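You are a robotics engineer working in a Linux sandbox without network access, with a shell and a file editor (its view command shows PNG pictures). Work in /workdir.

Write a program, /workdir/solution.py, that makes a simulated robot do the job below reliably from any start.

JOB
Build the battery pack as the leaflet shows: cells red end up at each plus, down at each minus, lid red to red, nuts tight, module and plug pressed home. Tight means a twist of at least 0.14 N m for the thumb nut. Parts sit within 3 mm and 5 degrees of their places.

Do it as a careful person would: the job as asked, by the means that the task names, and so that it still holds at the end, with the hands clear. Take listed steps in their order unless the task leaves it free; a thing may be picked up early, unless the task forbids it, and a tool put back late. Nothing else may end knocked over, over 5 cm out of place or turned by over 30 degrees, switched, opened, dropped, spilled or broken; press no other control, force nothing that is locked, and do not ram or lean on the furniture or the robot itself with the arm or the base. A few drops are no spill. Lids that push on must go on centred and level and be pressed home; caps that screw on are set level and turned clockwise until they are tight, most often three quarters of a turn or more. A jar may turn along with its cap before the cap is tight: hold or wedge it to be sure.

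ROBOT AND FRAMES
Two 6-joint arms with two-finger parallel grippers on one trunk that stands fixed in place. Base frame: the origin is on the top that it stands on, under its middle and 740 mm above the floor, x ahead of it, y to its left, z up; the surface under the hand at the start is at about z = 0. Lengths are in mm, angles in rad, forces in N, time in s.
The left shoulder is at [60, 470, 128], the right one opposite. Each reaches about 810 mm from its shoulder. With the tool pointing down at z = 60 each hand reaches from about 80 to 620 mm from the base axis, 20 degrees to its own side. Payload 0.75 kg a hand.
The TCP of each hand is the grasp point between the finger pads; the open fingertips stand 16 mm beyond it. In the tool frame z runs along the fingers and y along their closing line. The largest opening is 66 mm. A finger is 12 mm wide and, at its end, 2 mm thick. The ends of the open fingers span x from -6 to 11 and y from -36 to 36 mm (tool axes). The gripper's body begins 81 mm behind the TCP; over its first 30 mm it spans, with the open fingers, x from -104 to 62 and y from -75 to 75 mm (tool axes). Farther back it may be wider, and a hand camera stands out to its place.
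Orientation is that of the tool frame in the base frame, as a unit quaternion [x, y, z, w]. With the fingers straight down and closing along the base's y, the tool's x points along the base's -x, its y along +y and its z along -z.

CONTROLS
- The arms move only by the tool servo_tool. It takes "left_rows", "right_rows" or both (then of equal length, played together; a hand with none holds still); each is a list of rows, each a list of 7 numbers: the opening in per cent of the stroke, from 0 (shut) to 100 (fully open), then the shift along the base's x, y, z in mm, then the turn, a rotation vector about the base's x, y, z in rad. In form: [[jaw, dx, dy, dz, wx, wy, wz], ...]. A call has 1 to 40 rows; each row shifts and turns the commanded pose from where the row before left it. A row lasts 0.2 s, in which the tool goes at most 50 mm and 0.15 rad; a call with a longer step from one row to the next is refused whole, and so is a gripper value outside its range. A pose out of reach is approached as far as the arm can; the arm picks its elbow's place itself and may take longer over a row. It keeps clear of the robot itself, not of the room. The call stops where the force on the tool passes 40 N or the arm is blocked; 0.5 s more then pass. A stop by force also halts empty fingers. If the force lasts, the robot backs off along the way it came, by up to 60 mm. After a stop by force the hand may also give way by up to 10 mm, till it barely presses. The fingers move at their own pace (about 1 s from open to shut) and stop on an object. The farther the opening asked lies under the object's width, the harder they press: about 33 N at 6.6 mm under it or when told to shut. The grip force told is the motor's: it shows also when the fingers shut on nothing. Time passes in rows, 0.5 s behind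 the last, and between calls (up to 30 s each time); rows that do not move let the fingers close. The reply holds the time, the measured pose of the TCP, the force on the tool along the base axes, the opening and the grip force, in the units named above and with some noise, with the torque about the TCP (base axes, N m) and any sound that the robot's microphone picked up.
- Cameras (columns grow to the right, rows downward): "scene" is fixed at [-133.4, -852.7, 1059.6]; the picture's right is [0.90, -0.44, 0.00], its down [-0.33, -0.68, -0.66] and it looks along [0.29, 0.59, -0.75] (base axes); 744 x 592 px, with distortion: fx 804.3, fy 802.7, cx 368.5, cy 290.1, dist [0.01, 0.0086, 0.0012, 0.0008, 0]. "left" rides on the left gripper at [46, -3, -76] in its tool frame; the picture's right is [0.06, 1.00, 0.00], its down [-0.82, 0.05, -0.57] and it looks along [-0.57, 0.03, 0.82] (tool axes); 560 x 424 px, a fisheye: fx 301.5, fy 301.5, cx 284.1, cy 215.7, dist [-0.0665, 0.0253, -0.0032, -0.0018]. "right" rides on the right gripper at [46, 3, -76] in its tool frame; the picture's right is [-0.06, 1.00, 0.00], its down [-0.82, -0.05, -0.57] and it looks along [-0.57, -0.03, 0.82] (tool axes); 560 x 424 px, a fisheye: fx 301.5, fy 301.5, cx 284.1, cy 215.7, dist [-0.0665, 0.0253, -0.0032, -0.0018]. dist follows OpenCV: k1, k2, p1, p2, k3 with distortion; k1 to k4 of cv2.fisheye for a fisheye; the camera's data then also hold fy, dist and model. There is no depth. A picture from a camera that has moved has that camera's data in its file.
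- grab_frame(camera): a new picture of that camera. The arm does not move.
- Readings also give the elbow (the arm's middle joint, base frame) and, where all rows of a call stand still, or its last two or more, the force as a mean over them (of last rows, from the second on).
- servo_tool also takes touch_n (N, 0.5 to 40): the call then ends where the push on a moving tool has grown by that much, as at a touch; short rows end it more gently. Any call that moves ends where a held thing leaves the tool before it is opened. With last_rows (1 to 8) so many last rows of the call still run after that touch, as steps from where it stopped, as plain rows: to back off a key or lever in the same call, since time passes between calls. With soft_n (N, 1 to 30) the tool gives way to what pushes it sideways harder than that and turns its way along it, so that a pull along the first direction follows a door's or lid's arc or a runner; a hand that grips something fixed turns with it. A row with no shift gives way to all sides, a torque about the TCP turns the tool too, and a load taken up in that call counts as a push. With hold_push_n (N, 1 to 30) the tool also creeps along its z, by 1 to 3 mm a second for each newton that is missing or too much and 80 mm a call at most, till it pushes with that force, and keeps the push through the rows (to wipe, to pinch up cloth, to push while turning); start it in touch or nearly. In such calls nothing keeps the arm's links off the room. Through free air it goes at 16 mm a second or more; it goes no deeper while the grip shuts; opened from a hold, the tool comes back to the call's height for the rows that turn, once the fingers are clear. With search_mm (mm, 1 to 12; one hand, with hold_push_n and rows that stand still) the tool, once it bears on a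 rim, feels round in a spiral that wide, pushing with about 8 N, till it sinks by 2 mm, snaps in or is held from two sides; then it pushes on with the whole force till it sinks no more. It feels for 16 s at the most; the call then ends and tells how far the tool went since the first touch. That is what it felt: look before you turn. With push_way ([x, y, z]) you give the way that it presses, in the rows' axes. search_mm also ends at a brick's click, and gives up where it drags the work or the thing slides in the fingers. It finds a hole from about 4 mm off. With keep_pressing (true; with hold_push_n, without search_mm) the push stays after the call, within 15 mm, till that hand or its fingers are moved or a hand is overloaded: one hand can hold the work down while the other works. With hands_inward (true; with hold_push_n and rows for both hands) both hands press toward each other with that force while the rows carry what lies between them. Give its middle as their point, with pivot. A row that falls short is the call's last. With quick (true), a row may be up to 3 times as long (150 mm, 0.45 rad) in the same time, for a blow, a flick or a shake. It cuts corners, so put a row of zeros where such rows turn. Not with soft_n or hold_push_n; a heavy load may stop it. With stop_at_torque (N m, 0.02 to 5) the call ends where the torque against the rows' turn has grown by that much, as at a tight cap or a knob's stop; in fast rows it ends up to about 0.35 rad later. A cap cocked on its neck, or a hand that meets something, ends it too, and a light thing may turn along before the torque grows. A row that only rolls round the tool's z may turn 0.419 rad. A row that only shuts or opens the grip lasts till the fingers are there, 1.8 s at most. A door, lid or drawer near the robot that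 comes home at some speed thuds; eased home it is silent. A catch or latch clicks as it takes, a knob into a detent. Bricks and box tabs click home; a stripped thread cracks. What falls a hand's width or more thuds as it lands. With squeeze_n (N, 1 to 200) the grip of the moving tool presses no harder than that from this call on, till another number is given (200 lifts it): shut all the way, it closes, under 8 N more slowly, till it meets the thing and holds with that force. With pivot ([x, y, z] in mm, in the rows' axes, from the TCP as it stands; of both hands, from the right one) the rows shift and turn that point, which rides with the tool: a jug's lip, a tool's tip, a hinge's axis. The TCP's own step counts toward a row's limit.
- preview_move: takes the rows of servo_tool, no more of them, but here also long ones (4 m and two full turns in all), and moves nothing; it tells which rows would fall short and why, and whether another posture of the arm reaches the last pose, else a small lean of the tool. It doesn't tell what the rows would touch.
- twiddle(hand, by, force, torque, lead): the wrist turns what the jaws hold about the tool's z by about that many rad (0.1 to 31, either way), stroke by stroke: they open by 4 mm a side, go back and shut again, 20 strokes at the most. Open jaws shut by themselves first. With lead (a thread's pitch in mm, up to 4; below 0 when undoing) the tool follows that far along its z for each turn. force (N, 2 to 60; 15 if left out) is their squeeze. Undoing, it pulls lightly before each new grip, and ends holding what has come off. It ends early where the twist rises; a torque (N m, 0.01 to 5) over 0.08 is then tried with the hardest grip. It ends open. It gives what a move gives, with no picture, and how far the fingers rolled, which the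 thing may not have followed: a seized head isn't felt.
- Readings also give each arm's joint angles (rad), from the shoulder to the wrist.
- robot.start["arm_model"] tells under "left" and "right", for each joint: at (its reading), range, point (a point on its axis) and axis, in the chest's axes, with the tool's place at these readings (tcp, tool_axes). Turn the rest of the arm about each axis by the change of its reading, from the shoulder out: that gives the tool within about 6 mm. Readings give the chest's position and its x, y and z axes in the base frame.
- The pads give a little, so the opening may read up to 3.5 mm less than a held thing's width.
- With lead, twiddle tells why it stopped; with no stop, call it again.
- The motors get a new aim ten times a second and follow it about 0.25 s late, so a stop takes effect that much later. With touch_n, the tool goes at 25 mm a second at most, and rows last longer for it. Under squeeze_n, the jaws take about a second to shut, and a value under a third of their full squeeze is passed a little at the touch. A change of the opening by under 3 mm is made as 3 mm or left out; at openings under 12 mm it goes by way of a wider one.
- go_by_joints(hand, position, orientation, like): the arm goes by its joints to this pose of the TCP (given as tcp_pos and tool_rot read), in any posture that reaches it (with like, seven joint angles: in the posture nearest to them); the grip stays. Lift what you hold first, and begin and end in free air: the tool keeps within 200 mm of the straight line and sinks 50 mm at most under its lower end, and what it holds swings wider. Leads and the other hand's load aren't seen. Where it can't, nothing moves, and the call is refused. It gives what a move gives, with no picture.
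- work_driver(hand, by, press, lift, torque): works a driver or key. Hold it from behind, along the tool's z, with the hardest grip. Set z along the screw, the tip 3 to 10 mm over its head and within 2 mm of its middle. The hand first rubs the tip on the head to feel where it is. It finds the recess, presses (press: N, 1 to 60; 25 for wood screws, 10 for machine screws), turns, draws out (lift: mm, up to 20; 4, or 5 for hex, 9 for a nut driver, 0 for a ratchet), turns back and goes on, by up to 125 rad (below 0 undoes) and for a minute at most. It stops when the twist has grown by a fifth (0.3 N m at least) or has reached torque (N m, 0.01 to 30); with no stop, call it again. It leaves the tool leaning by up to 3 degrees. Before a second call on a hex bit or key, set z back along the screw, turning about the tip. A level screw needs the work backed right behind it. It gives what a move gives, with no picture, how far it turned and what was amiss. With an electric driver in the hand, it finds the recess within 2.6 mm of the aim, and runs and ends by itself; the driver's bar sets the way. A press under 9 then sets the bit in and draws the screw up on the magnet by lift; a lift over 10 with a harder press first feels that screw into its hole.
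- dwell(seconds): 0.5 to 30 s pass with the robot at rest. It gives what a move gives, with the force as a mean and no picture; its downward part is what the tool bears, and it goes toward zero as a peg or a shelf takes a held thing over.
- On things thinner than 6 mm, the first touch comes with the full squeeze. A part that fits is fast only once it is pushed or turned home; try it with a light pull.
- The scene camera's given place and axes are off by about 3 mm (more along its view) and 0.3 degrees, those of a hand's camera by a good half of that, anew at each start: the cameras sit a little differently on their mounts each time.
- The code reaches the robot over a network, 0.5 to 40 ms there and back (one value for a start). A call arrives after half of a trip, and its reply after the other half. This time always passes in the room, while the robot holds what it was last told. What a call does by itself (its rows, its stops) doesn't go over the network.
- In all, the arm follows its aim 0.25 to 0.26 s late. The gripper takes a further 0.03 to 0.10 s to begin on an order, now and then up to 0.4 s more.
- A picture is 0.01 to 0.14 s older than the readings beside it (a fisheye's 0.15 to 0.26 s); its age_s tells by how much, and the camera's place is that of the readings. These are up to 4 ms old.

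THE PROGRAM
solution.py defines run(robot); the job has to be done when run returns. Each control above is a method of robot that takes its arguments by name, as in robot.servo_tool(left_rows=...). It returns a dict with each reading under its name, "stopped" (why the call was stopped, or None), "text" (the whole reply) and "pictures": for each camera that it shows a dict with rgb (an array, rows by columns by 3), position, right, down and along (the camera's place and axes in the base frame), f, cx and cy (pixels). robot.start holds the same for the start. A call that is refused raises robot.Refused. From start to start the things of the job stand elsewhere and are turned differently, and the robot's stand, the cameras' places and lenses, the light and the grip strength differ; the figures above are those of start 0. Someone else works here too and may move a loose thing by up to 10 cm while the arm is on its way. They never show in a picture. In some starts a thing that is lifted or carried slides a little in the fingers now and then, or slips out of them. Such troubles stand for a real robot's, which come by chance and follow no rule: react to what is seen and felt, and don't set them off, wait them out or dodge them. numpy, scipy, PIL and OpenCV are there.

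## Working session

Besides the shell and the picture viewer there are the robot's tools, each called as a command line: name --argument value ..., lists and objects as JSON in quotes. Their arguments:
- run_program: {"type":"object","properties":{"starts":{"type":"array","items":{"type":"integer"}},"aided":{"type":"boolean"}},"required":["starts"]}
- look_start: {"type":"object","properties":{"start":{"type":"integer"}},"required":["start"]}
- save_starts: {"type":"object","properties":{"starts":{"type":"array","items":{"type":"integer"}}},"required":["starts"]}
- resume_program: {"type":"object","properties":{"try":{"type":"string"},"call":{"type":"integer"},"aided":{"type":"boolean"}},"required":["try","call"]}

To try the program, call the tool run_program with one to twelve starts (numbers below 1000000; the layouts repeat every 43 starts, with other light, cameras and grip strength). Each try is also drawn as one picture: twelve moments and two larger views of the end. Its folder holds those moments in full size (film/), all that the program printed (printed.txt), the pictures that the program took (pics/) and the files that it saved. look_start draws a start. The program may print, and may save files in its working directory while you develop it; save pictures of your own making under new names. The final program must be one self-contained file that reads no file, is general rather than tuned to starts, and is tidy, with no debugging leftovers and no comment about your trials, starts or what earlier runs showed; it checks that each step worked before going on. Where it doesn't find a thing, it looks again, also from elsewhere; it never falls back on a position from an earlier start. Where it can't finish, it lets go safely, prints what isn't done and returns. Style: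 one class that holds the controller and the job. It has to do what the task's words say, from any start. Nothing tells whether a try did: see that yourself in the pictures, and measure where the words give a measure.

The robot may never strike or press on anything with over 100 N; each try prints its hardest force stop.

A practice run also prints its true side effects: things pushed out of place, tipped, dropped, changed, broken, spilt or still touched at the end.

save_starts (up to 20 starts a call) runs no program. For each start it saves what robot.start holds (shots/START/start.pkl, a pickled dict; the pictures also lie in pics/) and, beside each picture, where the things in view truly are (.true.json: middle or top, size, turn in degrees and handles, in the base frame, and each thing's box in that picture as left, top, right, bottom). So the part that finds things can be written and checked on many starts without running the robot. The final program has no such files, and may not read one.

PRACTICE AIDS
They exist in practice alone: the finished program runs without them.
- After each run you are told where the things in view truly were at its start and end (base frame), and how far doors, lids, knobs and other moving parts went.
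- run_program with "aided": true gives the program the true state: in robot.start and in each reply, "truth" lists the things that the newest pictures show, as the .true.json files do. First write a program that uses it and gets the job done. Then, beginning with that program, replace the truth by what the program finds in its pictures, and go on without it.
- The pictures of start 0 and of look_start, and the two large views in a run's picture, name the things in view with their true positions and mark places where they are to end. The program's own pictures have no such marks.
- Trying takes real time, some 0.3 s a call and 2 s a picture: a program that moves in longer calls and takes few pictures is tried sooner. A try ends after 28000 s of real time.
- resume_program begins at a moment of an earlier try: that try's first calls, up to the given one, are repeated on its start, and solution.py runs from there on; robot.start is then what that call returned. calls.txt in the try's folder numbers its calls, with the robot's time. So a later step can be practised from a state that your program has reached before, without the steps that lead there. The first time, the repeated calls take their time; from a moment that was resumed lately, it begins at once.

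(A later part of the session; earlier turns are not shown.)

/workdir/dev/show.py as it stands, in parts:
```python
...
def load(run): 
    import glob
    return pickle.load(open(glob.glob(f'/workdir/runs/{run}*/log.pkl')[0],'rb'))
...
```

```bash
cd /workdir; ls; ls dev; wc -l dev/*.py; cat dev/base.py; cat dev/kin.py
```

```text
dev
pics
runs
shots
solution.py
start0
a3.py
a6.py
a7.py
a8.py
a9.py
ba.py
ba6.pkl
base.py
cal21.pkl
cal28.pkl
cal35.pkl
cal4.pkl
e1.py
e2.py
e3.py
e4.py
kin.py
m1.png
m2.png
m3.png
mont.py
pal.pkl
pal.py
plot.py
shapes.py
show.py
v0.py
v1.py
   13 dev/a3.py
   43 dev/a6.py
   10 dev/a7.py
   18 dev/a8.py
    7 dev/a9.py
   48 dev/ba.py
   42 dev/base.py
   13 dev/e1.py
   34 dev/e2.py
   24 dev/e3.py
   32 dev/e4.py
   19 dev/kin.py
   14 dev/mont.py
   45 dev/pal.py
   21 dev/plot.py
   60 dev/shapes.py
   12 dev/show.py
   77 dev/v0.py
  220 dev/v1.py
  752 total
import numpy as np, pickle, time
from scipy.spatial.transform import Rotation as Rot
def rv(v): return Rot.from_rotvec(v).as_matrix()
def Rz(a): return rv([0,0,a])
def Ry(a): return rv([0,a,0])
DOWN=np.diag([-1.,1,-1])
def tool(yaw,tilt=0): return Rz(np.radians(yaw))@Ry(-np.radians(tilt))@DOWN
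CAM={'left':np.array([46,-3,-76.]),'right':np.array([46,3,-76.])}
class X:
    def __init__(s,robot):
        s.r=robot; s.last=robot.start; s.log=[]; s.jaw={'left':100,'right':100}
    def pose(s,h):
        return np.array(s.last[h+'_tcp_pos'],float),Rot.from_quat(s.last[h+'_tool_rot']).as_matrix()
    def call(s,name,**k):
        t=time.time()
        r=getattr(s.r,name)(**k)
        if 'left_tcp_pos' in r: s.last=r
        s.dt=time.time()-t
        return r
    def move(s,h,p,R=None,jaw=None,step=30,hold=0,**k):
        p0,R0=s.pose(h)
        if R is None:R=R0
        if jaw is not None: s.jaw[h]=jaw
        d=np.array(p)-p0; w=Rot.from_matrix(R@R0.T).as_rotvec()
        n=int(max(1,np.ceil(np.linalg.norm(d)/step),np.ceil(np.linalg.norm(w)/0.12)))
        rows=[[s.jaw[h],*(d/n),*(w/n)]]*n+[[s.jaw[h],0,0,0,0,0,0]]*hold
        r=s.call('servo_tool',**{h+'_rows':rows},**k)
        p1,R1=s.pose(h)
        print(h,'move',np.round(p,1),'err',np.round(p1-p,1),np.round(np.degrees(Rot.from_matrix(R1@R.T).as_rotvec()),2),r['stopped'],'F',r[h+'_force'],'dt %.1f'%s.dt,list(r.get('pictures',{})))
        return r
    def snap(s,cam,tag=''):
        r=s.call('grab_frame',camera=cam)
        s.log.append(dict(tag=tag,cam=cam,reply=dict(r),last={k:v for k,v in s.last.items() if k!='pictures'}))
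        return r
    def save(s):
        pickle.dump(s.log,open('log.pkl','wb'))
    def look(s,h,pt,yaw,tilt,at=(0,0,50),tag='',snap=True):
        R=tool(yaw,tilt); p=np.array(pt)-R@np.array(at,float)
        s.move(h,p,R,hold=1)
        if snap: return s.snap(h,tag)
    def up(s,h,z=200):
        p,R=s.pose(h); s.move(h,[p[0],p[1],z])
import numpy as np
from scipy.spatial.transform import Rotation as Rot
def rv(v): return Rot.from_rotvec(v).as_matrix()
SG={'left':np.array([-1,1,1,-1,1,-1.]),'right':np.ones(6)}
def q6(h,j): return np.array(j)[[0,1,3,4,5,6]]*SG[h]
def fk(h,q,full=False):
    p=np.array([60,470. if h=='left' else -470.,128.1]);R=np.eye(3);P=[];A=[]
    for a,qi,d in zip((2,1,1,2,1,2),q,([0,0,0],[59.55,0,300],[0,0,200],[0,0,100],[0,0,104.7],[0,0,95])):
        P.append(p);A.append(R[:,a]);R=R@rv(np.eye(3)[a]*qi);p=p+R@d
    if full:
        P=np.array(P);A=np.array(A)
        return p,R,np.r_[np.cross(A,p-P).T,A.T]
    return p,R
def ik(h,p,R,q):
    q=q.copy()
    for i in range(30):
        p1,R1,J=fk(h,q,True);e=np.r_[p-p1,Rot.from_matrix(R@R1.T).as_rotvec()]
        q+=np.linalg.solve(J,e)
    return q
```

```bash
cd /workdir/dev; cat v0.py v1.py
```

```text
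import cv2
import numpy as np
from types import SimpleNamespace as Record
from scipy.spatial.transform import Rotation


def turn(vector):
    return cv2.Rodrigues(np.asarray(vector, float))[0]


def turn_vector(matrix):
    return Rotation.from_matrix(matrix).as_rotvec()


def pose(position=(0, 0, 0), axes=None):
    result = np.eye(4)
    result[:3, 3] = position
    if axes is not None:
        result[:3, :3] = axes
    return result


def inverse(t):
    return pose(-t[:3, :3].T @ t[:3, 3], t[:3, :3].T)


def apply(t, points):
    return np.asarray(points, float) @ t[:3, :3].T + t[:3, 3]


def unit(v):
    v = np.asarray(v, float)
    return v / np.maximum(np.linalg.norm(v, axis=-1, keepdims=True), 1e-12)


def lens_of(picture):
    return Record(f=np.array([picture["f"], picture.get("fy", picture["f"])]), c=np.array([picture["cx"], picture["cy"]]),
                  k=np.asarray(picture.get("dist", np.zeros(5)), float), fisheye=picture.get("model") == "fisheye")


def camera_pose(picture):
    axes = Rotation.from_matrix(np.column_stack([picture[k] for k in ("right", "down", "along")])).as_matrix()
    return pose(picture["position"], axes)


def project(lens, points):
    """Pixels of points given in the camera's frame."""
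    k = lens.k
    if lens.fisheye:
        r = np.maximum(np.hypot(points[..., 0], points[..., 1]), 1e-9)
        a = np.minimum(np.arctan2(r, points[..., 2]), 1.4)
        s = a * a
        flat = points[..., :2] * (a * (1 + s * (k[0] + s * (k[1] + s * (k[2] + s * k[3])))) / r)[..., None]
    else:
        x, y = (points[..., i] / np.maximum(points[..., 2], 1e-3) for i in (0, 1))
        s = np.minimum(x * x + y * y, 4)
        g = 1 + s * (k[0] + s * (k[1] + s * k[4]))
        flat = np.stack([x * g + 2 * k[2] * x * y + k[3] * (s + 2 * x * x),
                         y * g + k[2] * (s + 2 * y * y) + 2 * k[3] * x * y], -1)
    return flat * lens.f + lens.c


def rays(lens, pixels):
    """Unit rays through pixels, in the camera's frame."""
    flat = (np.asarray(pixels, float) - lens.c) / lens.f
    k = lens.k
    if lens.fisheye:
        r = np.maximum(np.linalg.norm(flat, axis=-1), 1e-9)
        a = r
        for _ in range(6):
            s = np.minimum(a * a, 1.9)
            a = r / (1 + s * (k[0] + s * (k[1] + s * (k[2] + s * k[3]))))
        return np.concatenate([flat * (np.sin(a) / r)[..., None], np.cos(a)[..., None]], -1)
    ray = np.concatenate([flat, np.ones_like(flat[..., :1])], -1)
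    for _ in range(6):
        ray[..., :2] -= (project(lens, ray) - pixels) / lens.f
    return unit(ray)
from v0 import *

NAMES = "table steel black red white yellow green teal brass orange blue grey mark pit any".split()
C = {n: i for i, n in enumerate(NAMES)}


def box(colour, x, y, z):
    return [0, C[colour], *[(a + b) / 2 for a, b in (x, y, z)], *[abs(b - a) / 2 for a, b in (x, y, z)]]


def disc(colour, x, y, radius, z):
    return [1, C[colour], x, y, (z[0] + z[1]) / 2, radius, radius, abs(z[1] - z[0]) / 2]


def span(middle, width):
    return middle - width / 2, middle + width / 2


def paint(z, layer=1):
    return z + 0.02 * (layer - 1), z + 0.02 * layer


def make_shape(solids, step=1.25):
    """A part made of boxes and upright cylinders, with points along all its edges."""
    s = np.array(solids, float)
    rows = []
    for i, (is_round, colour, *_, hx, hy, hz) in enumerate(s):
        if colour == C["any"]:
            continue
        half = (hx, hy, hz)
        levels = (1,) if hz < 0.1 else (1, -1)
        along = lambda length: (lambda n: (2 * np.arange(n) + 1) / n - 1)(max(1, int(2 * length / step)))
        if is_round:
            rows += [(i, 0, np.cos(a), np.sin(a), z, -np.sin(a), np.cos(a), 0)
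                     for z in levels for a in np.pi * along(np.pi * hx)]
            rows += [(i, side, 0, 0, z, 0, 0, 1) for side in (1, -1) for z in along(hz) if hz > 1]
            continue
        for side in (1, -1):
            rows += [(i, 0, t, side, z, 1, 0, 0) for z in levels for t in along(hx)]
            rows += [(i, 0, side, t, z, 0, 1, 0) for z in levels for t in along(hy)]
            rows += [(i, 0, side, y, t, 0, 0, 1) for y in (1, -1) for t in along(hz) if hz > 1]
    rows = np.array(rows, float).reshape(-1, 8)
    shape = Record(round=s[:, 0] > 0, colour=s[:, 1].astype(int), centre=s[:, 2:5], half=s[:, 5:8], step=step,
                   own=rows[:, 0].astype(int), side=rows[:, 1], at=rows[:, 2:5], tangent=rows[:, 5:8])
    shape.low, shape.high = (shape.centre - shape.half).min(0), (shape.centre + shape.half).max(0)
    return shape


def hit_solids(shape, eye, way):
    """Distance to the first solid on each ray, that solid's colour and the face that is met."""
    way = np.where(abs(way) < 1e-7, 1e-7, way)
    distance, solid, face = np.full(len(way), np.inf), np.zeros(len(way), int), np.zeros(len(way), int)
    a, b = (shape.low - eye) / way, (shape.high - eye) / way
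    inside = np.flatnonzero(np.minimum(a, b).max(1) <= np.maximum(a, b).min(1))
    if not len(inside):
        return distance, solid, face
    way, offset = way[inside], shape.centre - eye
    near, far = 0, np.inf
    for k in range(3):
        middle, half = offset[:, k] / way[:, k, None], shape.half[:, k] / abs(way[:, k, None])
        near, far = np.maximum(near, middle - half), np.minimum(far, middle + half)
    r = shape.round
    if r.any():
        flat = (way[:, :2] ** 2).sum(1)[:, None]
        middle = way[:, :2] @ offset[r, :2].T / flat
        square = middle ** 2 - ((offset[r, :2] ** 2).sum(1) - shape.half[r, 0] ** 2) / flat
        half = np.where(square > 0, np.sqrt(abs(square)), -1)
        near[:, r], far[:, r] = np.maximum(near[:, r], middle - half), np.minimum(far[:, r], middle + half)
    near[near > far] = np.inf
    solid[inside] = near.argmin(1)
    distance[inside] = near.min(1)
    met = solid[inside]
    gap = abs(way * np.minimum(distance[inside], 1e5)[:, None] - offset[met]) - shape.half[met]
    face[inside] = np.where(r[met], 2 * (gap[:, 2] > -1e-4), gap.argmax(1))
    return distance, shape.colour[solid], face


def cast(placed, camera, way):
    """Distance, colour, face and part number of what each ray (camera frame) meets first; part -1 is the table."""
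    down = -(way @ camera[2, :3])
    distance = np.where(down > 1e-3, camera[2, 3] / np.maximum(down, 1e-3), 1e5) + 3
    colour, face, part = np.where(down > 1e-3, C["table"], C["any"]), np.zeros(len(way), int), np.full(len(way), -1)
    for i, (shape, where) in enumerate(placed):
        local = inverse(where) @ camera
        d, c, f = hit_solids(shape, local[:3, 3], way @ local[:3, :3].T)
        first = (d < distance) | (np.isfinite(d) & (part < 0))
        distance[first], colour[first], face[first], part[first] = d[first], c[first], f[first], i
    return distance, colour, face, part


FINGER = np.array([[9.7, 0, 16], [0, 0, 16], [9.7, 2, 16], [-25, 7, -53], [-24, 9, -62], [0, 26, -75], [22.5, 23.5, -61],
                   [27.5, 23.5, -58], [28.5, 23.7, -46], [28.3, 5, -47], [21, 24, -38]])


def finger_mask(lens, size, mount, opening, margin=4):
    mask = np.zeros(size, np.uint8)
    for side in (1, -1):
        corners = (FINGER + [0, opening / 2, 0]) * [1, side, 1]
        for part in (corners[[0, 1, 2, 3, 4, 5, 10]], corners[4:10]):
            i, j = np.triu_indices(len(part), 1)
            lines = np.concatenate([part[i] * t + part[j] * (1 - t) for t in (0, .25, .5, .75, 1)])
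            outline = cv2.convexHull(project(lens, apply(inverse(mount), lines)).round().astype(np.int32))
            cv2.fillConvexPoly(mask, outline, 1)
    return cv2.dilate(mask, cv2.getStructuringElement(cv2.MORPH_ELLIPSE, (2 * margin + 1,) * 2)) > 0


def edge_points(view, placed, index, spacing=3.0):
    """Points on one part's visible edges: their place in the part, normal in the picture and the colours beside them."""
    shape, where = placed[index]
    local = inverse(where) @ view.camera
    eye, to_camera = local[:3, 3], inverse(local)
    skip = max(1, int(spacing * np.linalg.norm(eye) / view.lens.f[0] / shape.step))
    own, side, at, tangent = (a[::skip] for a in (shape.own, shape.side, shape.at, shape.tangent))
    at = at.copy()
    flank = side != 0
    out = eye[:2] - shape.centre[own[flank], :2]
    angle = np.arctan2(out[:, 1], out[:, 0]) + side[flank] * np.arccos(
        np.minimum(shape.half[own[flank], 0] / np.maximum(np.linalg.norm(out, axis=1), 1e-6), 1))
    at[flank, 0], at[flank, 1] = np.cos(angle), np.sin(angle)
    points = shape.centre[own] + shape.half[own] * at
    seen = apply(to_camera, points)
    pixel = project(view.lens, seen)
    along = project(view.lens, seen + 0.1 * tangent @ to_camera[:3, :3].T) - pixel
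    depth = np.linalg.norm(seen, axis=1)
    keep = np.flatnonzero((seen[:, 2] > 5) & usable(view, pixel) & (np.linalg.norm(along, axis=1) * depth > 0.01 * view.lens.f[0]))
    keep = keep[cast(placed, view.camera, seen[keep] / depth[keep, None])[0] > depth[keep] - 0.3]
    normal = unit(along[keep])[:, ::-1] * [1, -1]
    beside = pixel[keep] + np.array([-2.4, -0.4, 0.4, 2.4])[:, None, None] * normal
    _, colour, face, _ = (a.reshape(4, -1) for a in cast(placed, view.camera, rays(view.lens, beside.reshape(-1, 2))))
    look = colour * 3 + face
    look = np.where(colour[1] == colour[2], look, colour)
    good = (look[0] == look[1]) & (look[2] == look[3]) & (look[1] != look[2])
    keep = keep[good]
    return Record(point=points[keep], pixel=pixel[keep], normal=normal[good], colours=colour[1:3, good].T, own=own[keep], at=at[keep])


def usable(view, pixel):
    height, width = view.free.shape
    x, y = pixel[..., 0].round().astype(int), pixel[..., 1].round().astype(int)
    return (x > 2) & (y > 2) & (x < width - 3) & (y < height - 3) & view.free[y.clip(0, height - 1), x.clip(0, width - 1)]


def sample(image, pixel):
    pixel = pixel.astype(np.float32)
    return cv2.remap(image, pixel[..., 0], pixel[..., 1], cv2.INTER_LINEAR, borderMode=cv2.BORDER_REPLICATE)


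def features(rgb):
    total = rgb.sum(-1) + 24
    return np.stack([np.log(total), (rgb[..., 0] - rgb[..., 1]) / total, (rgb[..., 2] - rgb[..., 1]) / total], -1)


TABLE_RGB = np.array([78, 116, 165.])
PALETTE = None
import os
GAMMA = float(os.environ.get('GAMMA', 2))


def likeness(feature, colour):
    """How like the given colours these pixels are, from 0 to 1."""
    if PALETTE is None:
        return np.ones(feature.shape[:-1])
    mean, root = PALETTE
    z = np.einsum("n...k,nkj->n...j", feature - mean[colour].reshape(len(colour), *[1] * (feature.ndim - 2), 3), root[colour])
    return (1 + ((z * z).sum(-1) / 12) ** 2) ** -1


def make_view(picture, camera, hidden=None):
    rgb = picture["rgb"].astype(np.float32)
    lens = lens_of(picture)
    y, x = np.indices(rgb.shape[:2])
    free = np.ones(x.shape, bool) if hidden is None else ~hidden
    if lens.fisheye:
        free &= np.hypot(x - lens.c[0], y - lens.c[1]) < 0.97 * lens.f[0]
    few = rgb[::4, ::4][free[::4, ::4]]
    blue = few[(few[:, 2] > 1.35 * few[:, 0]) & (few[:, 1] > 1.12 * few[:, 0]) & (few[:, 2] > 1.15 * few[:, 1]) & (few[:, 2] > 60)]
    gain = TABLE_RGB / np.median(blue, axis=0) if len(blue) > 100 else np.ones(3)
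    return Record(rgb=cv2.GaussianBlur(rgb * gain.astype(np.float32), (0, 0), 0.6), lens=lens, free=free, camera=camera)


def edge_scores(view, edges, reach):
    """How much each place along each edge point's normal looks like that edge, in half pixels."""
    offsets = np.arange(-2 * reach - 5, 2 * reach + 6) / 2
    pixel = edges.pixel[:, None] + offsets[None, :, None] * edges.normal[:, None]
    along = edges.normal[:, None, ::-1] * [1, -1]
    line = (sample(view.rgb, pixel) + sample(view.rgb, pixel + along) + sample(view.rgb, pixel - along)) / 3
    lin = 128 * (line / 128) ** GAMMA
    slope = np.linalg.norm(lin[:, 6:-4] - lin[:, 4:-6], axis=2)
    contrast = np.linalg.norm(line[:, 10:] - line[:, :-10], axis=2)
    feature = features(line)
    like = likeness(feature[:, :-10], edges.colours[:, 0]) * likeness(feature[:, 10:], edges.colours[:, 1])
    peak = slope / (cv2.dilate(slope, np.ones((1, 11))) + 1e-3)
    return like * contrast ** 2 / (contrast ** 2 + 18 ** 2) * peak ** 2 * usable(view, pixel[:, 5:-5]), slope, contrast


def nearest_edges(view, edges, reach, centre=0):
    """The best edge near each point: its offset along the normal and its weight."""
    score, slope, contrast = edge_scores(view, edges, reach + 2)
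    offsets = np.arange(score.shape[1]) / 2 - reach - 2
    top = np.zeros(score.shape, bool)
    top[:, 2:-2] = (slope[:, 2:-2] >= slope[:, 1:-3]) & (slope[:, 2:-2] > slope[:, 3:-1])
    best = (score * top * np.exp(-0.5 * ((offsets - np.reshape(centre, (-1, 1))) / (0.8 * reach)) ** 2)).argmax(1).clip(2, len(offsets) - 3)
    n = np.arange(len(best))
    a, b, c = slope[n, best - 2], slope[n, best], slope[n, best + 2]
    fine = (0.5 * (a - c) / np.minimum(a - 2 * b + c, -1e-3)).clip(-0.6, 0.6)
    return offsets[best] + fine, (score * top)[n, best] * np.minimum(contrast[n, best] / 60, 1)


def edge_jacobian(lens, seen, normal):
    """Change of each edge's offset in the picture with a shift of its point in the camera's frame."""
    base = project(lens, seen)
    return np.stack([((project(lens, seen + 0.01 * e) - base) * normal).sum(1) * 100 for e in np.eye(3)], 1)


def twist(v):
    return pose(v[:3], turn(v[3:]))


def untwist(t):
    return np.r_[t[:3, 3], turn_vector(t[:3, :3])]
```

```bash
cd /workdir/dev; cat shapes.py a6.py pal.py; cat show.py mont.py plot.py
```

```text
from v1 import *
P0=dict(
plate_t=3.5, blk_l=137.2, blk_w=30.2, blk_h=21.4, pitch=22.17, hole_r=10.0, post_x=79.4, post_r=5.2, post_h=60.3, stud_r=2.4, mark_y=-25.2, mark_w=15.8, mark_l=15.8, bar_l=11.5, bar_w=3.2, red_x=-93.5, red_w=9., red_l=60.4, sp_r=9.8, sp_r2=3.1, lid_t=9.5, pcb_l=137., pcb_w=27.3, pcb_t=1., lid_r=3.3, lred_x=-68.8, lred_y=7.7, h1_x=-22, h1_y=8.5, h1_l=36.5, h1_w=8.5, h2_x=-22, h2_y=-8.7, h2_l=24.2, h2_w=8.5, s_x=36.2, s_l=18.5, s_w=11.5, wall=1.5, lid_h=18.6, nut_r=10, nut_z=6.4, nut_r2=6.5, nut_hole=2.5, m_z0=7.5, m_z1=9, can_x=-5, can_l=29.7, can_w=12.8, can_h=18.6, chip_x=16, chip_l=7, chip_w=5, pl_t=8.5, pl_tl=14.5, pl_tw=7, pl_b=24.5, pl_l=19, pl_w=12, cell_r=9,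 band0=25, band1=31, cell_red=8.4, cell_tip=3.6, cell_neg=7.2, st_r=9.6)
def solids(p):
    p=Record(**p);S={}
    xs=(np.arange(6)-2.5)*p.pitch
    t=p.plate_t
    s=[box('steel',span(0,196),span(0,72),(0,t)),box('black',span(0,p.blk_l),span(0,p.blk_w),(t,p.blk_h)),box('red',span(p.red_x,p.red_w),span(0,p.red_l),paint(t))]
    for i,x in enumerate(xs):
        s+=[disc('pit',x,0,p.hole_r,paint(p.blk_h)),box('mark' if i%2 else 'red',span(x,p.mark_l),span(p.mark_y,p.mark_w),paint(t)),box('white',span(x,p.bar_l),span(p.mark_y,p.bar_w),paint(t,2))]
        if i%2==0: s+=[box('white',span(x,p.bar_w),span(p.mark_y,p.bar_l),paint(t,2))]
    for x in (-p.post_x,p.post_x): s+=[disc('steel',x,0,p.post_r,(t,p.post_h)),disc('steel',x,0,p.stud_r,(p.post_h,91))]
    S['cradle']=s
    S['spacer']=[box('yellow',span(0,174),span(0,30),(0,12))]+[disc('any',x,0,p.sp_r,paint(12)) for x in xs]+[disc('any',x,0,p.sp_r2,paint(12)) for x in (-p.post_x,p.post_x)]
    t=p.lid_t;z=t+.02
    s=[box('white',span(0,174),span(0,30),(0,t)),box('green',span(0,p.pcb_l),span(0,p.pcb_w),(t,z))]
    s+=[box('red',(-87.02,p.lred_x),(k*p.lred_y,k*15.02),(0,t+.02)) for k in (1,-1)]+[disc('mark',x,0,p.lid_r,paint(t)) for x in (-p.post_x,p.post_x)]
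    for x,y,l,w in ((p.h1_x,p.h1_y,p.h1_l,p.h1_w),(p.h2_x,p.h2_y,p.h2_l,p.h2_w),(p.s_x,0,p.s_l,p.s_w)):
        s+=[box('black',span(x,l),span(y,w),(z,p.lid_h)),box('pit',span(x,l-2*p.wall),span(y,w-2*p.wall),paint(p.lid_h))]
    S['lid']=s
    S['nut']=[disc('brass',0,0,p.nut_r,(p.nut_z,16)),disc('brass',0,0,p.nut_r2,(0,p.nut_z)),disc('pit',0,0,p.nut_hole,paint(16))]
    S['module']=[box('blue',span(0,46),span(0,26),(p.m_z0,p.m_z1)),box('steel',span(p.can_x,p.can_l),span(0,p.can_w),(p.m_z1,p.can_h)),box('black',span(p.chip_x,p.chip_l),span(0,p.chip_w),(p.m_z1,p.m_z1+1.2)),
       box('black',span(0,p.h1_l-4),span(p.h1_y,4.5),(0,p.m_z0)),box('black',span(0,p.h2_l-4),span(p.h2_y,4.5),(0,p.m_z0))]
    S['plug']=[box('orange',span(0,p.pl_l),span(0,p.pl_w),(p.pl_t,p.pl_b)),box('orange',span(0,p.pl_tl),span(0,p.pl_tw),(0,p.pl_t)),box('any',span(0,12),span(0,3),(p.pl_b,32))]
    S['cell']=[disc('teal',0,0,p.cell_r,(-32.5,32.5)),disc('red',0,0,p.cell_r+.03,(p.band0,p.band1)),disc('red',0,0,p.cell_red,paint(32.5)),disc('steel',0,0,p.cell_tip,paint(32.5,2)),disc('steel',0,0,p.cell_neg,(-32.75,-32.5))]
    S['stand']=[box('grey',span(0,116),span(0,80),(0,20))]+[disc('mark',x,y,p.st_r,paint(20)) for x in (-38,0,38) for y in (-20,20)]
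    return S
def shapes(p):
    out={}
    for k,s in solids(p).items():
        if k=='spacer':
            s2=[list(r) for r in s]
            for r in s2[1:]: r[1]=C['pit']
            sh=make_shape(s2); sh.colour[1:]=C['any']
        else: sh=make_shape(s)
        out[k]=sh
    return out
KIND={'cell cradle':'cradle','teal cell':'cell','yellow cell spacer':'spacer','contact lid':'lid','thumb nut':'nut','blue protection module':'module','orange link plug':'plug','cell stand':'stand'}
def true_parts(things):
    out=[]
    for t in things:
        k=KIND.get(t['name'])
        if not k: continue
        R=turn([0,0,np.radians(t['yaw'])])@turn([np.radians(t['tilt']),0,0])
        c=np.array(t['centre'],float)
        if k=='cell':
            c[2]=np.mean(t['foot_top_z']);T=pose(c,R)
        elif k=='plug': T=pose(c-R[:,2]*16,R)
        else: T=pose([c[0],c[1],t['foot_top_z'][0]],R)
        out.append((k,T))
    return out
def overlay(view,placed,scale=2,box=None,edges=None):
    im=np.clip(255*(view.rgb[:,:,::-1].clip(0,None)/255)**.7,0,255).astype(np.uint8)
    im[~view.free]=im[~view.free]//2+np.array([40,0,40],np.uint8)
    im=cv2.resize(im,None,fx=scale,fy=scale,interpolation=cv2.INTER_CUBIC)
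    for i in range(len(placed)):
        e=edge_points(view,placed,i)
        for p in e.pixel: cv2.circle(im,tuple(np.round(((p+.5)*scale-.5)*16).astype(int)),14,(255,0,255),-1,cv2.LINE_AA,4)
    if box is not None: im=im[int(box[1]*scale):int(box[3]*scale),int(box[0]*scale):int(box[2]*scale)]
    return im
import sys;sys.path.insert(0,'/workdir/dev')
from shapes import *;from show import *
import time
np.set_printoptions(precision=2,suppress=True,linewidth=170)
def tcp(e,h): return pose(e['last'][h+'_tcp_pos'],Rotation.from_quat(e['last'][h+'_tool_rot']).as_matrix())
def view_of(e):
    h=e['cam'];p=e['reply']['pictures'][h];cam=camera_pose(p)
    return make_view(p,cam,None if h=='scene' else finger_mask(lens_of(p),p['rgb'].shape[:2],inverse(tcp(e,h))@cam,e['last'][h+'_grip_width']))
def fit_cam(view,placed,sig,reach=30,search=True,rng=np.random.default_rng(0)):
    prior=view.camera.copy()
    for it,r in enumerate(([reach,12] if search else [])+[5,3,2]):
        E=[edge_points(view,placed,i) for i in range(len(placed))]
        inv=inverse(view.camera)
        ed=Record(**{k:np.concatenate([getattr(e,k) for e in E]) for k in ('pixel','normal','colours')})
        if len(ed.pixel)<10: return 0
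        seen=np.concatenate([apply(inv@w,e.point) for e,(s,w) in zip(E,placed)])
        g=edge_jacobian(view.lens,seen,ed.normal);J=-np.c_[g,np.cross(seen,g)]
        if r>5:
            S=edge_scores(view,ed,r)[0];m=np.zeros(6);L=np.diag(sig)*(1 if it==0 else .4)
            for blur in (r/3,r/5,r/8,r/12,1.5,1):
                B=cv2.GaussianBlur(S.astype(np.float32),(0,1),blur*1.);B=np.pad(B,((0,0),(1,1)))
                D=m+rng.standard_normal((1200,6))@L.T
                k=np.clip(np.round((D@J.T+r)*2)+1,0,B.shape[1]-1).astype(int)
                sc=B[np.arange(len(B)),k].sum(1)
                top=D[np.argsort(-sc)[:50]];m=top.mean(0);L=np.linalg.cholesky(np.cov(top.T)*1.5+np.diag(sig**2)*1e-4)
            view.camera=view.camera@twist(m)
        else:
            off,w=nearest_edges(view,ed,r);d=np.zeros(6);e0=untwist(inverse(prior)@view.camera)
            for c in (r/2,r/3,r/4,r/4):
                ww=w/(1+((off-J@d)/c)**2)
                d=np.linalg.solve(J.T@(J*ww[:,None])+np.diag(sig**-2.),J.T@(ww*off)-e0/sig**2)
            view.camera=view.camera@twist(d)
    view.H=J.T@(J*ww[:,None])
    return np.mean((abs(off-J@d)<1)*(w>.1)),len(off)
if __name__=='__main__':
    L=load('006');SH=shapes(P0)
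    parts=true_parts(L[5]['reply']['truth']);placed=[(SH[k],T) for k,T in parts]
    ims=[]
    for i in map(int,sys.argv[1].split(',')):
        v=view_of(L[i]);c0=v.camera.copy();t=time.time()
        print(i,fit_cam(v,placed,np.r_[5,5,5,.04,.04,.04]),untwist(inverse(c0)@v.camera)*[1,1,1,57,57,57],time.time()-t)
        ims.append(overlay(v,placed,1.7,(0,0,560,280)))
    mont(ims,2,1,'dev/m1.png')
import sys;sys.path.insert(0,'/workdir/dev')
from a6 import *
import json,os,v1
def shot(s):
    d=pickle.load(open(f'/workdir/shots/{s}/start.pkl','rb'));th={}
    for c in ['scene','left','right']:
        f=f'/workdir/shots/{s}/pics/000_{c}.true.json'
        if os.path.exists(f):
            for t in json.load(open(f))['things']: th[(t['name'],tuple(t['centre']))]=t
    return d,list(th.values())
def gather(v,placed,F):
    for i in range(len(placed)):
        e=edge_points(v,placed,i)
        if len(e.pixel)<5: continue
        off,w=nearest_edges(v,e,2);ok=(abs(off)<1.2)&(w>.03)
        if ok.mean()<.45: continue
        for k,s in ((0,-2.5),(1,2.5)):
            f=features(sample(v.rgb,(e.pixel+(off[:,None]+s)*e.normal)[:,None])[:,0])
            F.append(np.c_[e.colours[ok,k],f[ok]])
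def learn(F):
    F=np.concatenate(F);mean=np.zeros((len(NAMES),3));root=np.zeros((len(NAMES),3,3))
    for c,n in enumerate(NAMES[:-1]):
        x=F[F[:,0]==c,1:];w=np.ones(len(x));m=np.median(x,0);S=np.diag((1.5*np.median(abs(x-m),0))**2)
        for _ in range(10):
            d=np.einsum('nk,kj,nj->n',x-m,np.linalg.inv(S),x-m);w=9/(6+d);m=w@x/w.sum();S=(x-m).T@((x-m)*w[:,None])/len(x)
        S=S+np.diag([.1,.012,.012])**2
        mean[c]=m;root[c]=np.linalg.cholesky(np.linalg.inv(S));sd=np.sqrt(np.diag(S))
        print(n,len(x),m.round(3).tolist(),sd.round(3).tolist(),(S/np.outer(sd,sd))[[0,0,1],[1,2,2]])
    return mean,root
if os.path.exists('/workdir/dev/pal.pkl'): v1.PALETTE=pickle.load(open('/workdir/dev/pal.pkl','rb'))
if __name__=='__main__':
    SH=shapes(P0);F=[]
    for s in range(47):
        d,th=shot(s)
        if not th: continue
        placed=[(SH[k],T) for k,T in true_parts(th)]
        for h in ('left','right'):
            v=view_of(dict(cam=h,reply=d,last=d));c0=v.camera.copy()
            r=fit_cam(v,placed,np.r_[5,5,5,.04,.04,.04])
            if r and r[0]>.45: gather(v,placed,F)
    L=load('006');placed=[(SH[k],T) for k,T in true_parts(L[5]['reply']['truth'])]
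    for e in L[4:]:
        v=view_of(e);r=fit_cam(v,placed,np.r_[5,5,5,.04,.04,.04])
        if r and r[0]>.5: gather(v,placed,F)
    pickle.dump(learn(F),open('/workdir/dev/pal.pkl','wb'))
import sys,pickle,cv2,numpy as np
sys.path.insert(0,'/workdir/dev')
from mont import mont
def load(run): 
    import glob
    return pickle.load(open(glob.glob(f'/workdir/runs/{run}*/log.pkl')[0],'rb'))
def img(e): return e['reply']['pictures'][e['cam']]['rgb'][:,:,::-1].copy()
if __name__=='__main__':
    L=load(sys.argv[1]); tags=sys.argv[2].split(',');cols=int(sys.argv[3]);sc=float(sys.argv[4])
    box=[int(v) for v in sys.argv[5].split(',')] if len(sys.argv)>5 else [0,0,9999,9999]
    I=[(i,e) for i,e in enumerate(L) if e['tag'] in tags or str(i) in tags]
    mont([cv2.rotate(np.clip(255*(img(e)[box[1]:box[3],box[0]:box[2]]/255.)**0.7,0,255).astype(np.uint8),cv2.ROTATE_180) for i,e in I],cols,sc,'/workdir/dev/m1.png',[f"{i} {e['tag']}" for i,e in I])
import sys,cv2,numpy as np
def mont(files,cols,scale,out,labels=None):
    ims=[cv2.imread(f) if isinstance(f,str) else f for f in files]
    ims=[cv2.resize(i,None,fx=scale,fy=scale,interpolation=cv2.INTER_AREA if scale<1 else cv2.INTER_CUBIC) for i in ims]
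    h=max(i.shape[0] for i in ims);w=max(i.shape[1] for i in ims)
    rows=(len(ims)+cols-1)//cols
    M=np.zeros((rows*h,cols*w,3),np.uint8)
    for k,i in enumerate(ims):
        if labels is not None: cv2.putText(i,str(labels[k]),(3,16),0,0.55,(0,255,255),2)
        M[k//cols*h:k//cols*h+i.shape[0],k%cols*w:k%cols*w+i.shape[1]]=i
    cv2.imwrite(out,M)
if __name__=='__main__':
    out=sys.argv[1];cols=int(sys.argv[2]);sc=float(sys.argv[3]);fs=sys.argv[4:]
    mont(fs,cols,sc,out,[f.split('/')[-1][:-4] for f in fs])
import cv2,numpy as np
def plot(panels,out='/workdir/dev/m1.png',W=620,H=260,cols=3):
    rows=(len(panels)+cols-1)//cols
    M=np.full((rows*H,cols*W,3),255,np.uint8)
    C=[(200,0,0),(0,0,220),(0,150,0),(0,0,0),(200,0,200),(0,160,200),(120,120,120)]
    for k,(title,series) in enumerate(panels):
        ox,oy=k%cols*W,k//cols*H
        xs=np.concatenate([np.ravel(s[0]) for s in series]);ys=np.concatenate([np.ravel(s[1]) for s in series])
        x0,x1,y0,y1=xs.min(),xs.max()+1e-9,ys.min(),ys.max()+1e-9
        f=lambda x,y:np.c_[ox+55+(np.array(x)-x0)/(x1-x0)*(W-65),oy+H-20-(np.array(y)-y0)/(y1-y0)*(H-40)].astype(np.int32)
        for v in np.linspace(y0,y1,5):
            p=f([x0,x1],[v,v]);cv2.line(M,tuple(p[0]),tuple(p[1]),(220,220,220));cv2.putText(M,'%.3g'%v,(ox+2,p[0][1]+4),0,.4,(0,0,0))
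        for v in np.linspace(x0,x1,5):
            p=f([v,v],[y0,y1]);cv2.line(M,tuple(p[0]),tuple(p[1]),(220,220,220));cv2.putText(M,'%.3g'%v,(p[0][0]-15,oy+H-5),0,.4,(0,0,0))
        for i,s in enumerate(series):
            p=f(s[0],s[1])
            if len(s)>2:
                for q in p: cv2.circle(M,tuple(q),2,C[i%7],-1)
            else: cv2.polylines(M,[p],False,C[i%7],1,cv2.LINE_AA)
        cv2.putText(M,title,(ox+60,oy+14),0,.5,(0,0,0))
    cv2.imwrite(out,M)
```

View /workdir/start0/pics/000_scene.png

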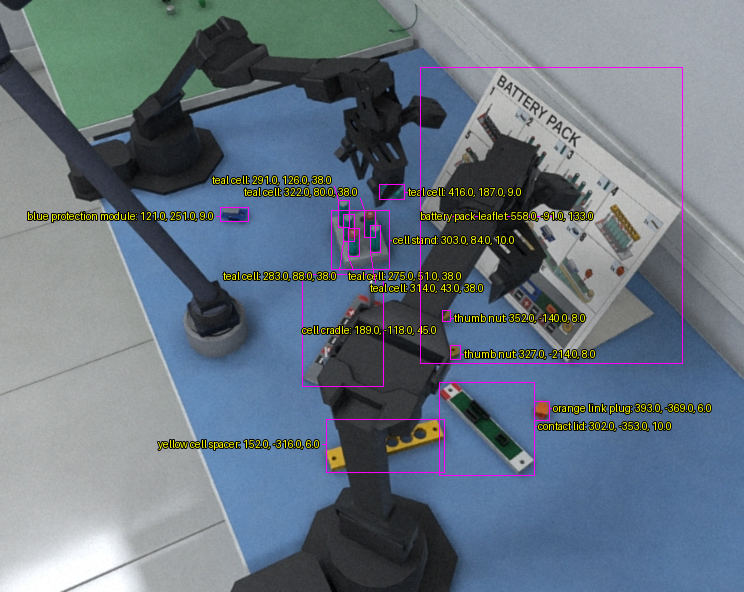

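```bash
cd /workdir/dev; cat ba.py a8.py a9.py e4.py; python -c "
import pickle;d=pickle.load(open('ba6.pkl','rb'));print(type(d)); print({k:round(v,2) for k,v in (d if isinstance(d,dict) else d[0]).items()})"; cat ../start0/pics/000_scene.true.json 2>/dev/null | head -c 3000; ls ../start0/pics ../shots/0/pics
```

```text
import sys;sys.path.insert(0,'/workdir/dev')
from pal import *
def bundle(views,parts,P,iters=5,free6=()):
    names=list(P)
    for it in range(iters):
        SH=shapes(P);placed=[(SH[k],T) for k,T in parts]
        base={k:np.array(s,float) for k,s in solids(P).items()}
        D={k:np.stack([(np.array(solids({**P,n:P[n]+.01})[k],float)-base[k])*100 for n in names],-1) for k in base}
        nP=len(names);N=nP+6*len(parts)+6*len(views)
        rows=[]
        for vi,v in enumerate(views):
            inv=inverse(v.camera)
            for i,(k,T) in enumerate(parts):
                if np.linalg.norm(T[:3,3]-v.camera[:3,3])>330: continue
                e=edge_points(v,placed,i)
                if len(e.pixel)<5: continue
                off,w=nearest_edges(v,e,4 if it<2 else 2)
                seen=apply(inv@T,e.point);g=edge_jacobian(v.lens,seen,e.normal);gl=g@(inv@T)[:3,:3]
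                dp=D[k][e.own,2:5]+D[k][e.own,5:8]*e.at[:,:,None]
                gw=g@inv[:3,:3];arm=e.point@T[:3,:3].T
                J=np.c_[np.einsum('nk,nkp->np',gl,dp),gw,np.cross(arm,gw),-g,-np.cross(seen,g)]
                rows.append((np.r_[np.arange(nP),nP+6*i+np.arange(6),nP+6*len(parts)+6*vi+np.arange(6)],J,off,w))
        d=np.zeros(N)
        for c in (2,1,.6,.5) if it<2 else (.7,.5,.5):
            H=np.zeros((N,N));b=np.zeros(N)
            pr=np.r_[np.full(nP,.7),np.concatenate([[.3,.3,1e-3,1e-5,1e-5,.01] if k!='cell' else [.5,.5,.1,.01,.01,.01] for k,T in parts]),np.tile([10,10,10,.1,.1,.1],len(views))]
            H+=np.diag(pr**-2.)
            for ix,J,off,w in rows:
                ww=w/(1+((off-J@d[ix])/c)**2);H[np.ix_(ix,ix)]+=J.T@(J*ww[:,None]);b[ix]+=J.T@(ww*off)
            d=np.linalg.solve(H,b)
        P={n:P[n]+d[j] for j,n in enumerate(names)}
        for i,(k,T) in enumerate(parts):
            x=d[nP+6*i:nP+6*i+6];parts[i]=(k,pose(T[:3,3]+x[:3],turn(x[3:])@T[:3,:3]))
        for vi,v in enumerate(views): v.camera=v.camera@twist(d[nP+6*len(parts)+6*vi:][:6])
        res=np.concatenate([(off-J@d[ix])[w>.3] for ix,J,off,w in rows]);print(it,len(res),np.median(abs(res)))
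    sd=np.sqrt(np.diag(np.linalg.inv(H)))
    print(', '.join(f'{n}={P[n]:.2f}({sd[j]:.2f})' for j,n in enumerate(names)))
    return P,parts,H
if __name__=='__main__':
    L=load('006');SH=shapes(P0)
    parts=true_parts(L[5]['reply']['truth']);placed=[(SH[k],T) for k,T in parts]
    views=[]
    for e in L[4:]:
        v=view_of(e);v.read=v.camera.copy();fit_cam(v,placed,np.r_[5,5,5,.04,.04,.04]);views.append(v)
    P,parts,H=bundle(views,parts,P0,6)
    pickle.dump((P,parts,[(v.camera,v.read) for v in views]),open('dev/ba6.pkl','wb'))
    SH=shapes(P);placed=[(SH[k],T) for k,T in parts]
    mont([overlay(views[i-4],placed,3,b) for i,b in ((15,(180,80,390,200)),(13,(180,80,390,200)),(17,(180,0,390,200)),(9,(180,80,390,200)),(20,(180,80,390,200)),(35,(180,80,390,200)),(39,(180,50,390,200)),(43,(180,50,390,200)),(30,(30,50,240,200)))],3,1,'dev/m1.png')
from ba import *
from kin import fk,ik,q6
P,_,_=pickle.load(open('/workdir/dev/ba6.pkl','rb'));P['stud_r']=2.4
SH=shapes(P);out={}
for s in map(int,sys.argv[1:]):
    L=[e for e in load(f'008_start{s}') if e['cam']!='scene']
    parts=true_parts(shot(s)[1]);parts=[p for p in parts if not(p[0]=='cell' and p[1][2,3]<20)];placed=[(SH[k],T) for k,T in parts]
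    views=[];E=[]
    for e in L:
        v=view_of(e);v.read=v.camera.copy();r=fit_cam(v,placed,np.r_[5,5,5,.04,.04,.04])
        if r and r[0]>.4: views.append(v);E.append(e)
    print(s,len(L),len(views))
    Pn,parts,H=bundle(views,parts,P,3)
    placed=[(shapes(Pn)[k],T) for k,T in parts];rec=[]
    for v,e in zip(views,E):
        h=e['cam'];T=tcp(e,h);c=v.camera.copy();fit_cam(v,placed,np.r_[5,5,5,.04,.04,.04],search=False)
        rec.append(dict(h=h,T=T,read=v.read,cam=c,H=v.H,tag=e['tag'],q=ik(h,T[:3,3],T[:3,:3],q6(h,e['last'][h+'_joint angles'])),F=e['last'][h+'_force']+e['last'][h+'_torque']))
    pickle.dump(rec,open(f'/workdir/dev/cal{s}.pkl','wb'))
from pal import *
from kin import fk
for s in (4,35):
  for r in pickle.load(open(f'/workdir/dev/cal{s}.pkl','rb')):
    if r['h']=='left' and s==35: continue
    T=r['T'];M=inverse(T)@r['read'];Tt=r['cam']@inverse(M);A=turn([0,0,-r['q'][0]])
    print(s,r['h'][0],r['tag'][:6],r['q'].round(1),'dp',(A@(Tt[:3,3]-T[:3,3])).round(1),'dR',np.degrees(A@turn_vector(Tt[:3,:3]@T[:3,:3].T)).round(2))
SG={'left':np.array([-1,1,1,-1,1,-1.]),'right':np.ones(6)}
def run(robot):
    x=X(robot); rng=np.random.default_rng(1)
    th={}
    x.move('left',[200,380,260],tool(-30,0)); x.move('right',[200,-380,260],tool(30,0))
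    for c in ('scene',):
        for t in x.snap(c,'scene')['truth']+robot.start['truth']: th.setdefault(t['name'],t)
    for h,names in (('right',['cell cradle','contact lid','yellow cell spacer']),('left',['cell cradle','cell stand'])):
        sy=-470 if h=='right' else 470
        for n in names:
            if n not in th: continue
            c=np.array(th[n]['centre'],float); c[2]=0
            if c[0]<100 and abs(c[1])<200: continue
            base=np.degrees(np.arctan2(c[1]-sy,c[0]-60)); dist=np.hypot(c[1]-sy,c[0]-60)
            for k in range(12 if n=='cell cradle' else 7):
                dy=rng.uniform(-150,150) if k%2 else rng.uniform(-40,40)
                tl=rng.uniform(-20,30); lean=rng.uniform(-20,20)
                R=Rz(np.radians(base+dy))@rv([np.radians(lean),0,0])@tool(0,tl)
                d=rng.uniform(130,200) if 'cell ' in n[:5] else rng.uniform(110,170)
                p=c-R@np.array([5,0,d]); p[2]=max(p[2],125)
                w=p-R[:,2]*200-np.array([60,sy,128])
                if np.linalg.norm(w)>585 or np.linalg.norm(w)<220 or p[0]>400 or (p-R[:,2]*100)[0]>400: continue
                p0,R0=x.pose(h)
                x.move(h,p0*.5+p*.5+[0,0,15],tool(base,0))
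                x.move(h,p,R,hold=2); x.snap(h,n)
                if k==0:
                    for j in range(6):
                        ax=np.eye(3)[j//2]*(1-2*(j%2))
                        x.move(h,p+ax*8,rv(ax*.06)@R); x.move(h,p,R,hold=2); x.snap(h,'same')
            x.move(h,[x.pose(h)[0][0],x.pose(h)[0][1],200],tool(base,0))
        x.move(h,[200,sy*.8,260],tool(-np.sign(sy)*30,0))
    x.save()
<class 'tuple'>
{'plate_t': np.float64(5.1), 'blk_l': np.float64(137.24), 'blk_w': np.float64(30.42), 'blk_h': np.float64(23.2), 'pitch': np.float64(22.15), 'hole_r': np.float64(10.48), 'post_x': np.float64(79.08), 'post_r': np.float64(5.1), 'post_h': np.float64(62.69), 'stud_r': np.float64(1.79), 'mark_y': np.float64(-25.2), 'mark_w': np.float64(16.19), 'mark_l': np.float64(16.3), 'bar_l': np.float64(11.05), 'bar_w': np.float64(2.72), 'red_x': np.float64(-93.34), 'red_w': np.float64(9.51), 'red_l': np.float64(60.77), 'sp_r': np.float64(10.21), 'sp_r2': np.float64(3.64), 'lid_t': np.float64(10.33), 'pcb_l': np.float64(134.04), 'pcb_w': np.float64(27.71), 'pcb_t': np.float64(1.0), 'lid_r': np.float64(3.64), 'lred_x': np.float64(-68.08), 'lred_y': np.float64(7.43), 'h1_x': np.float64(-21.89), 'h1_y': np.float64(8.47), 'h1_l': np.float64(36.31), 'h1_w': np.float64(9.4), 'h2_x': np.float64(-22.14), 'h2_y': np.float64(-8.48), 'h2_l': np.float64(24.63), 'h2_w': np.float64(9.08), 's_x': np.float64(35.38), 's_l': np.float64(17.66), 's_w': np.float64(11.67), 'wall': np.float64(1.46), 'lid_h': np.float64(18.99), 'nut_r': np.float64(10.1), 'nut_z': np.float64(6.91), 'nut_r2': np.float64(6.66), 'nut_hole': np.float64(2.7), 'm_z0': np.float64(8.07), 'm_z1': np.float64(9.28), 'can_x': np.float64(-4.98), 'can_l': np.float64(29.36), 'can_w': np.float64(12.52), 'can_h': np.float64(18.16),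 'chip_x': np.float64(16.25), 'chip_l': np.float64(7.23), 'chip_w': np.float64(5.12), 'pl_t': np.float64(8.12), 'pl_tl': np.float64(13.98), 'pl_tw': np.float64(7.14), 'pl_b': np.float64(22.51), 'pl_l': np.float64(18.61), 'pl_w': np.float64(11.09), 'cell_r': np.float64(8.99), 'band0': np.float64(25.2), 'band1': np.float64(30.82), 'cell_red': np.float64(7.97), 'cell_tip': np.float64(3.39), 'cell_neg': np.float64(6.88), 'st_r': np.float64(9.86)}
../shots/0/pics:
000_left.json
000_left.png
000_left.true.json
000_right.json
000_right.png
000_right.true.json
000_scene.json
000_scene.png
000_scene.true.json

../start0/pics:
000_left.json
000_left.png
000_right.json
000_right.png
000_scene.json
000_scene.png
```

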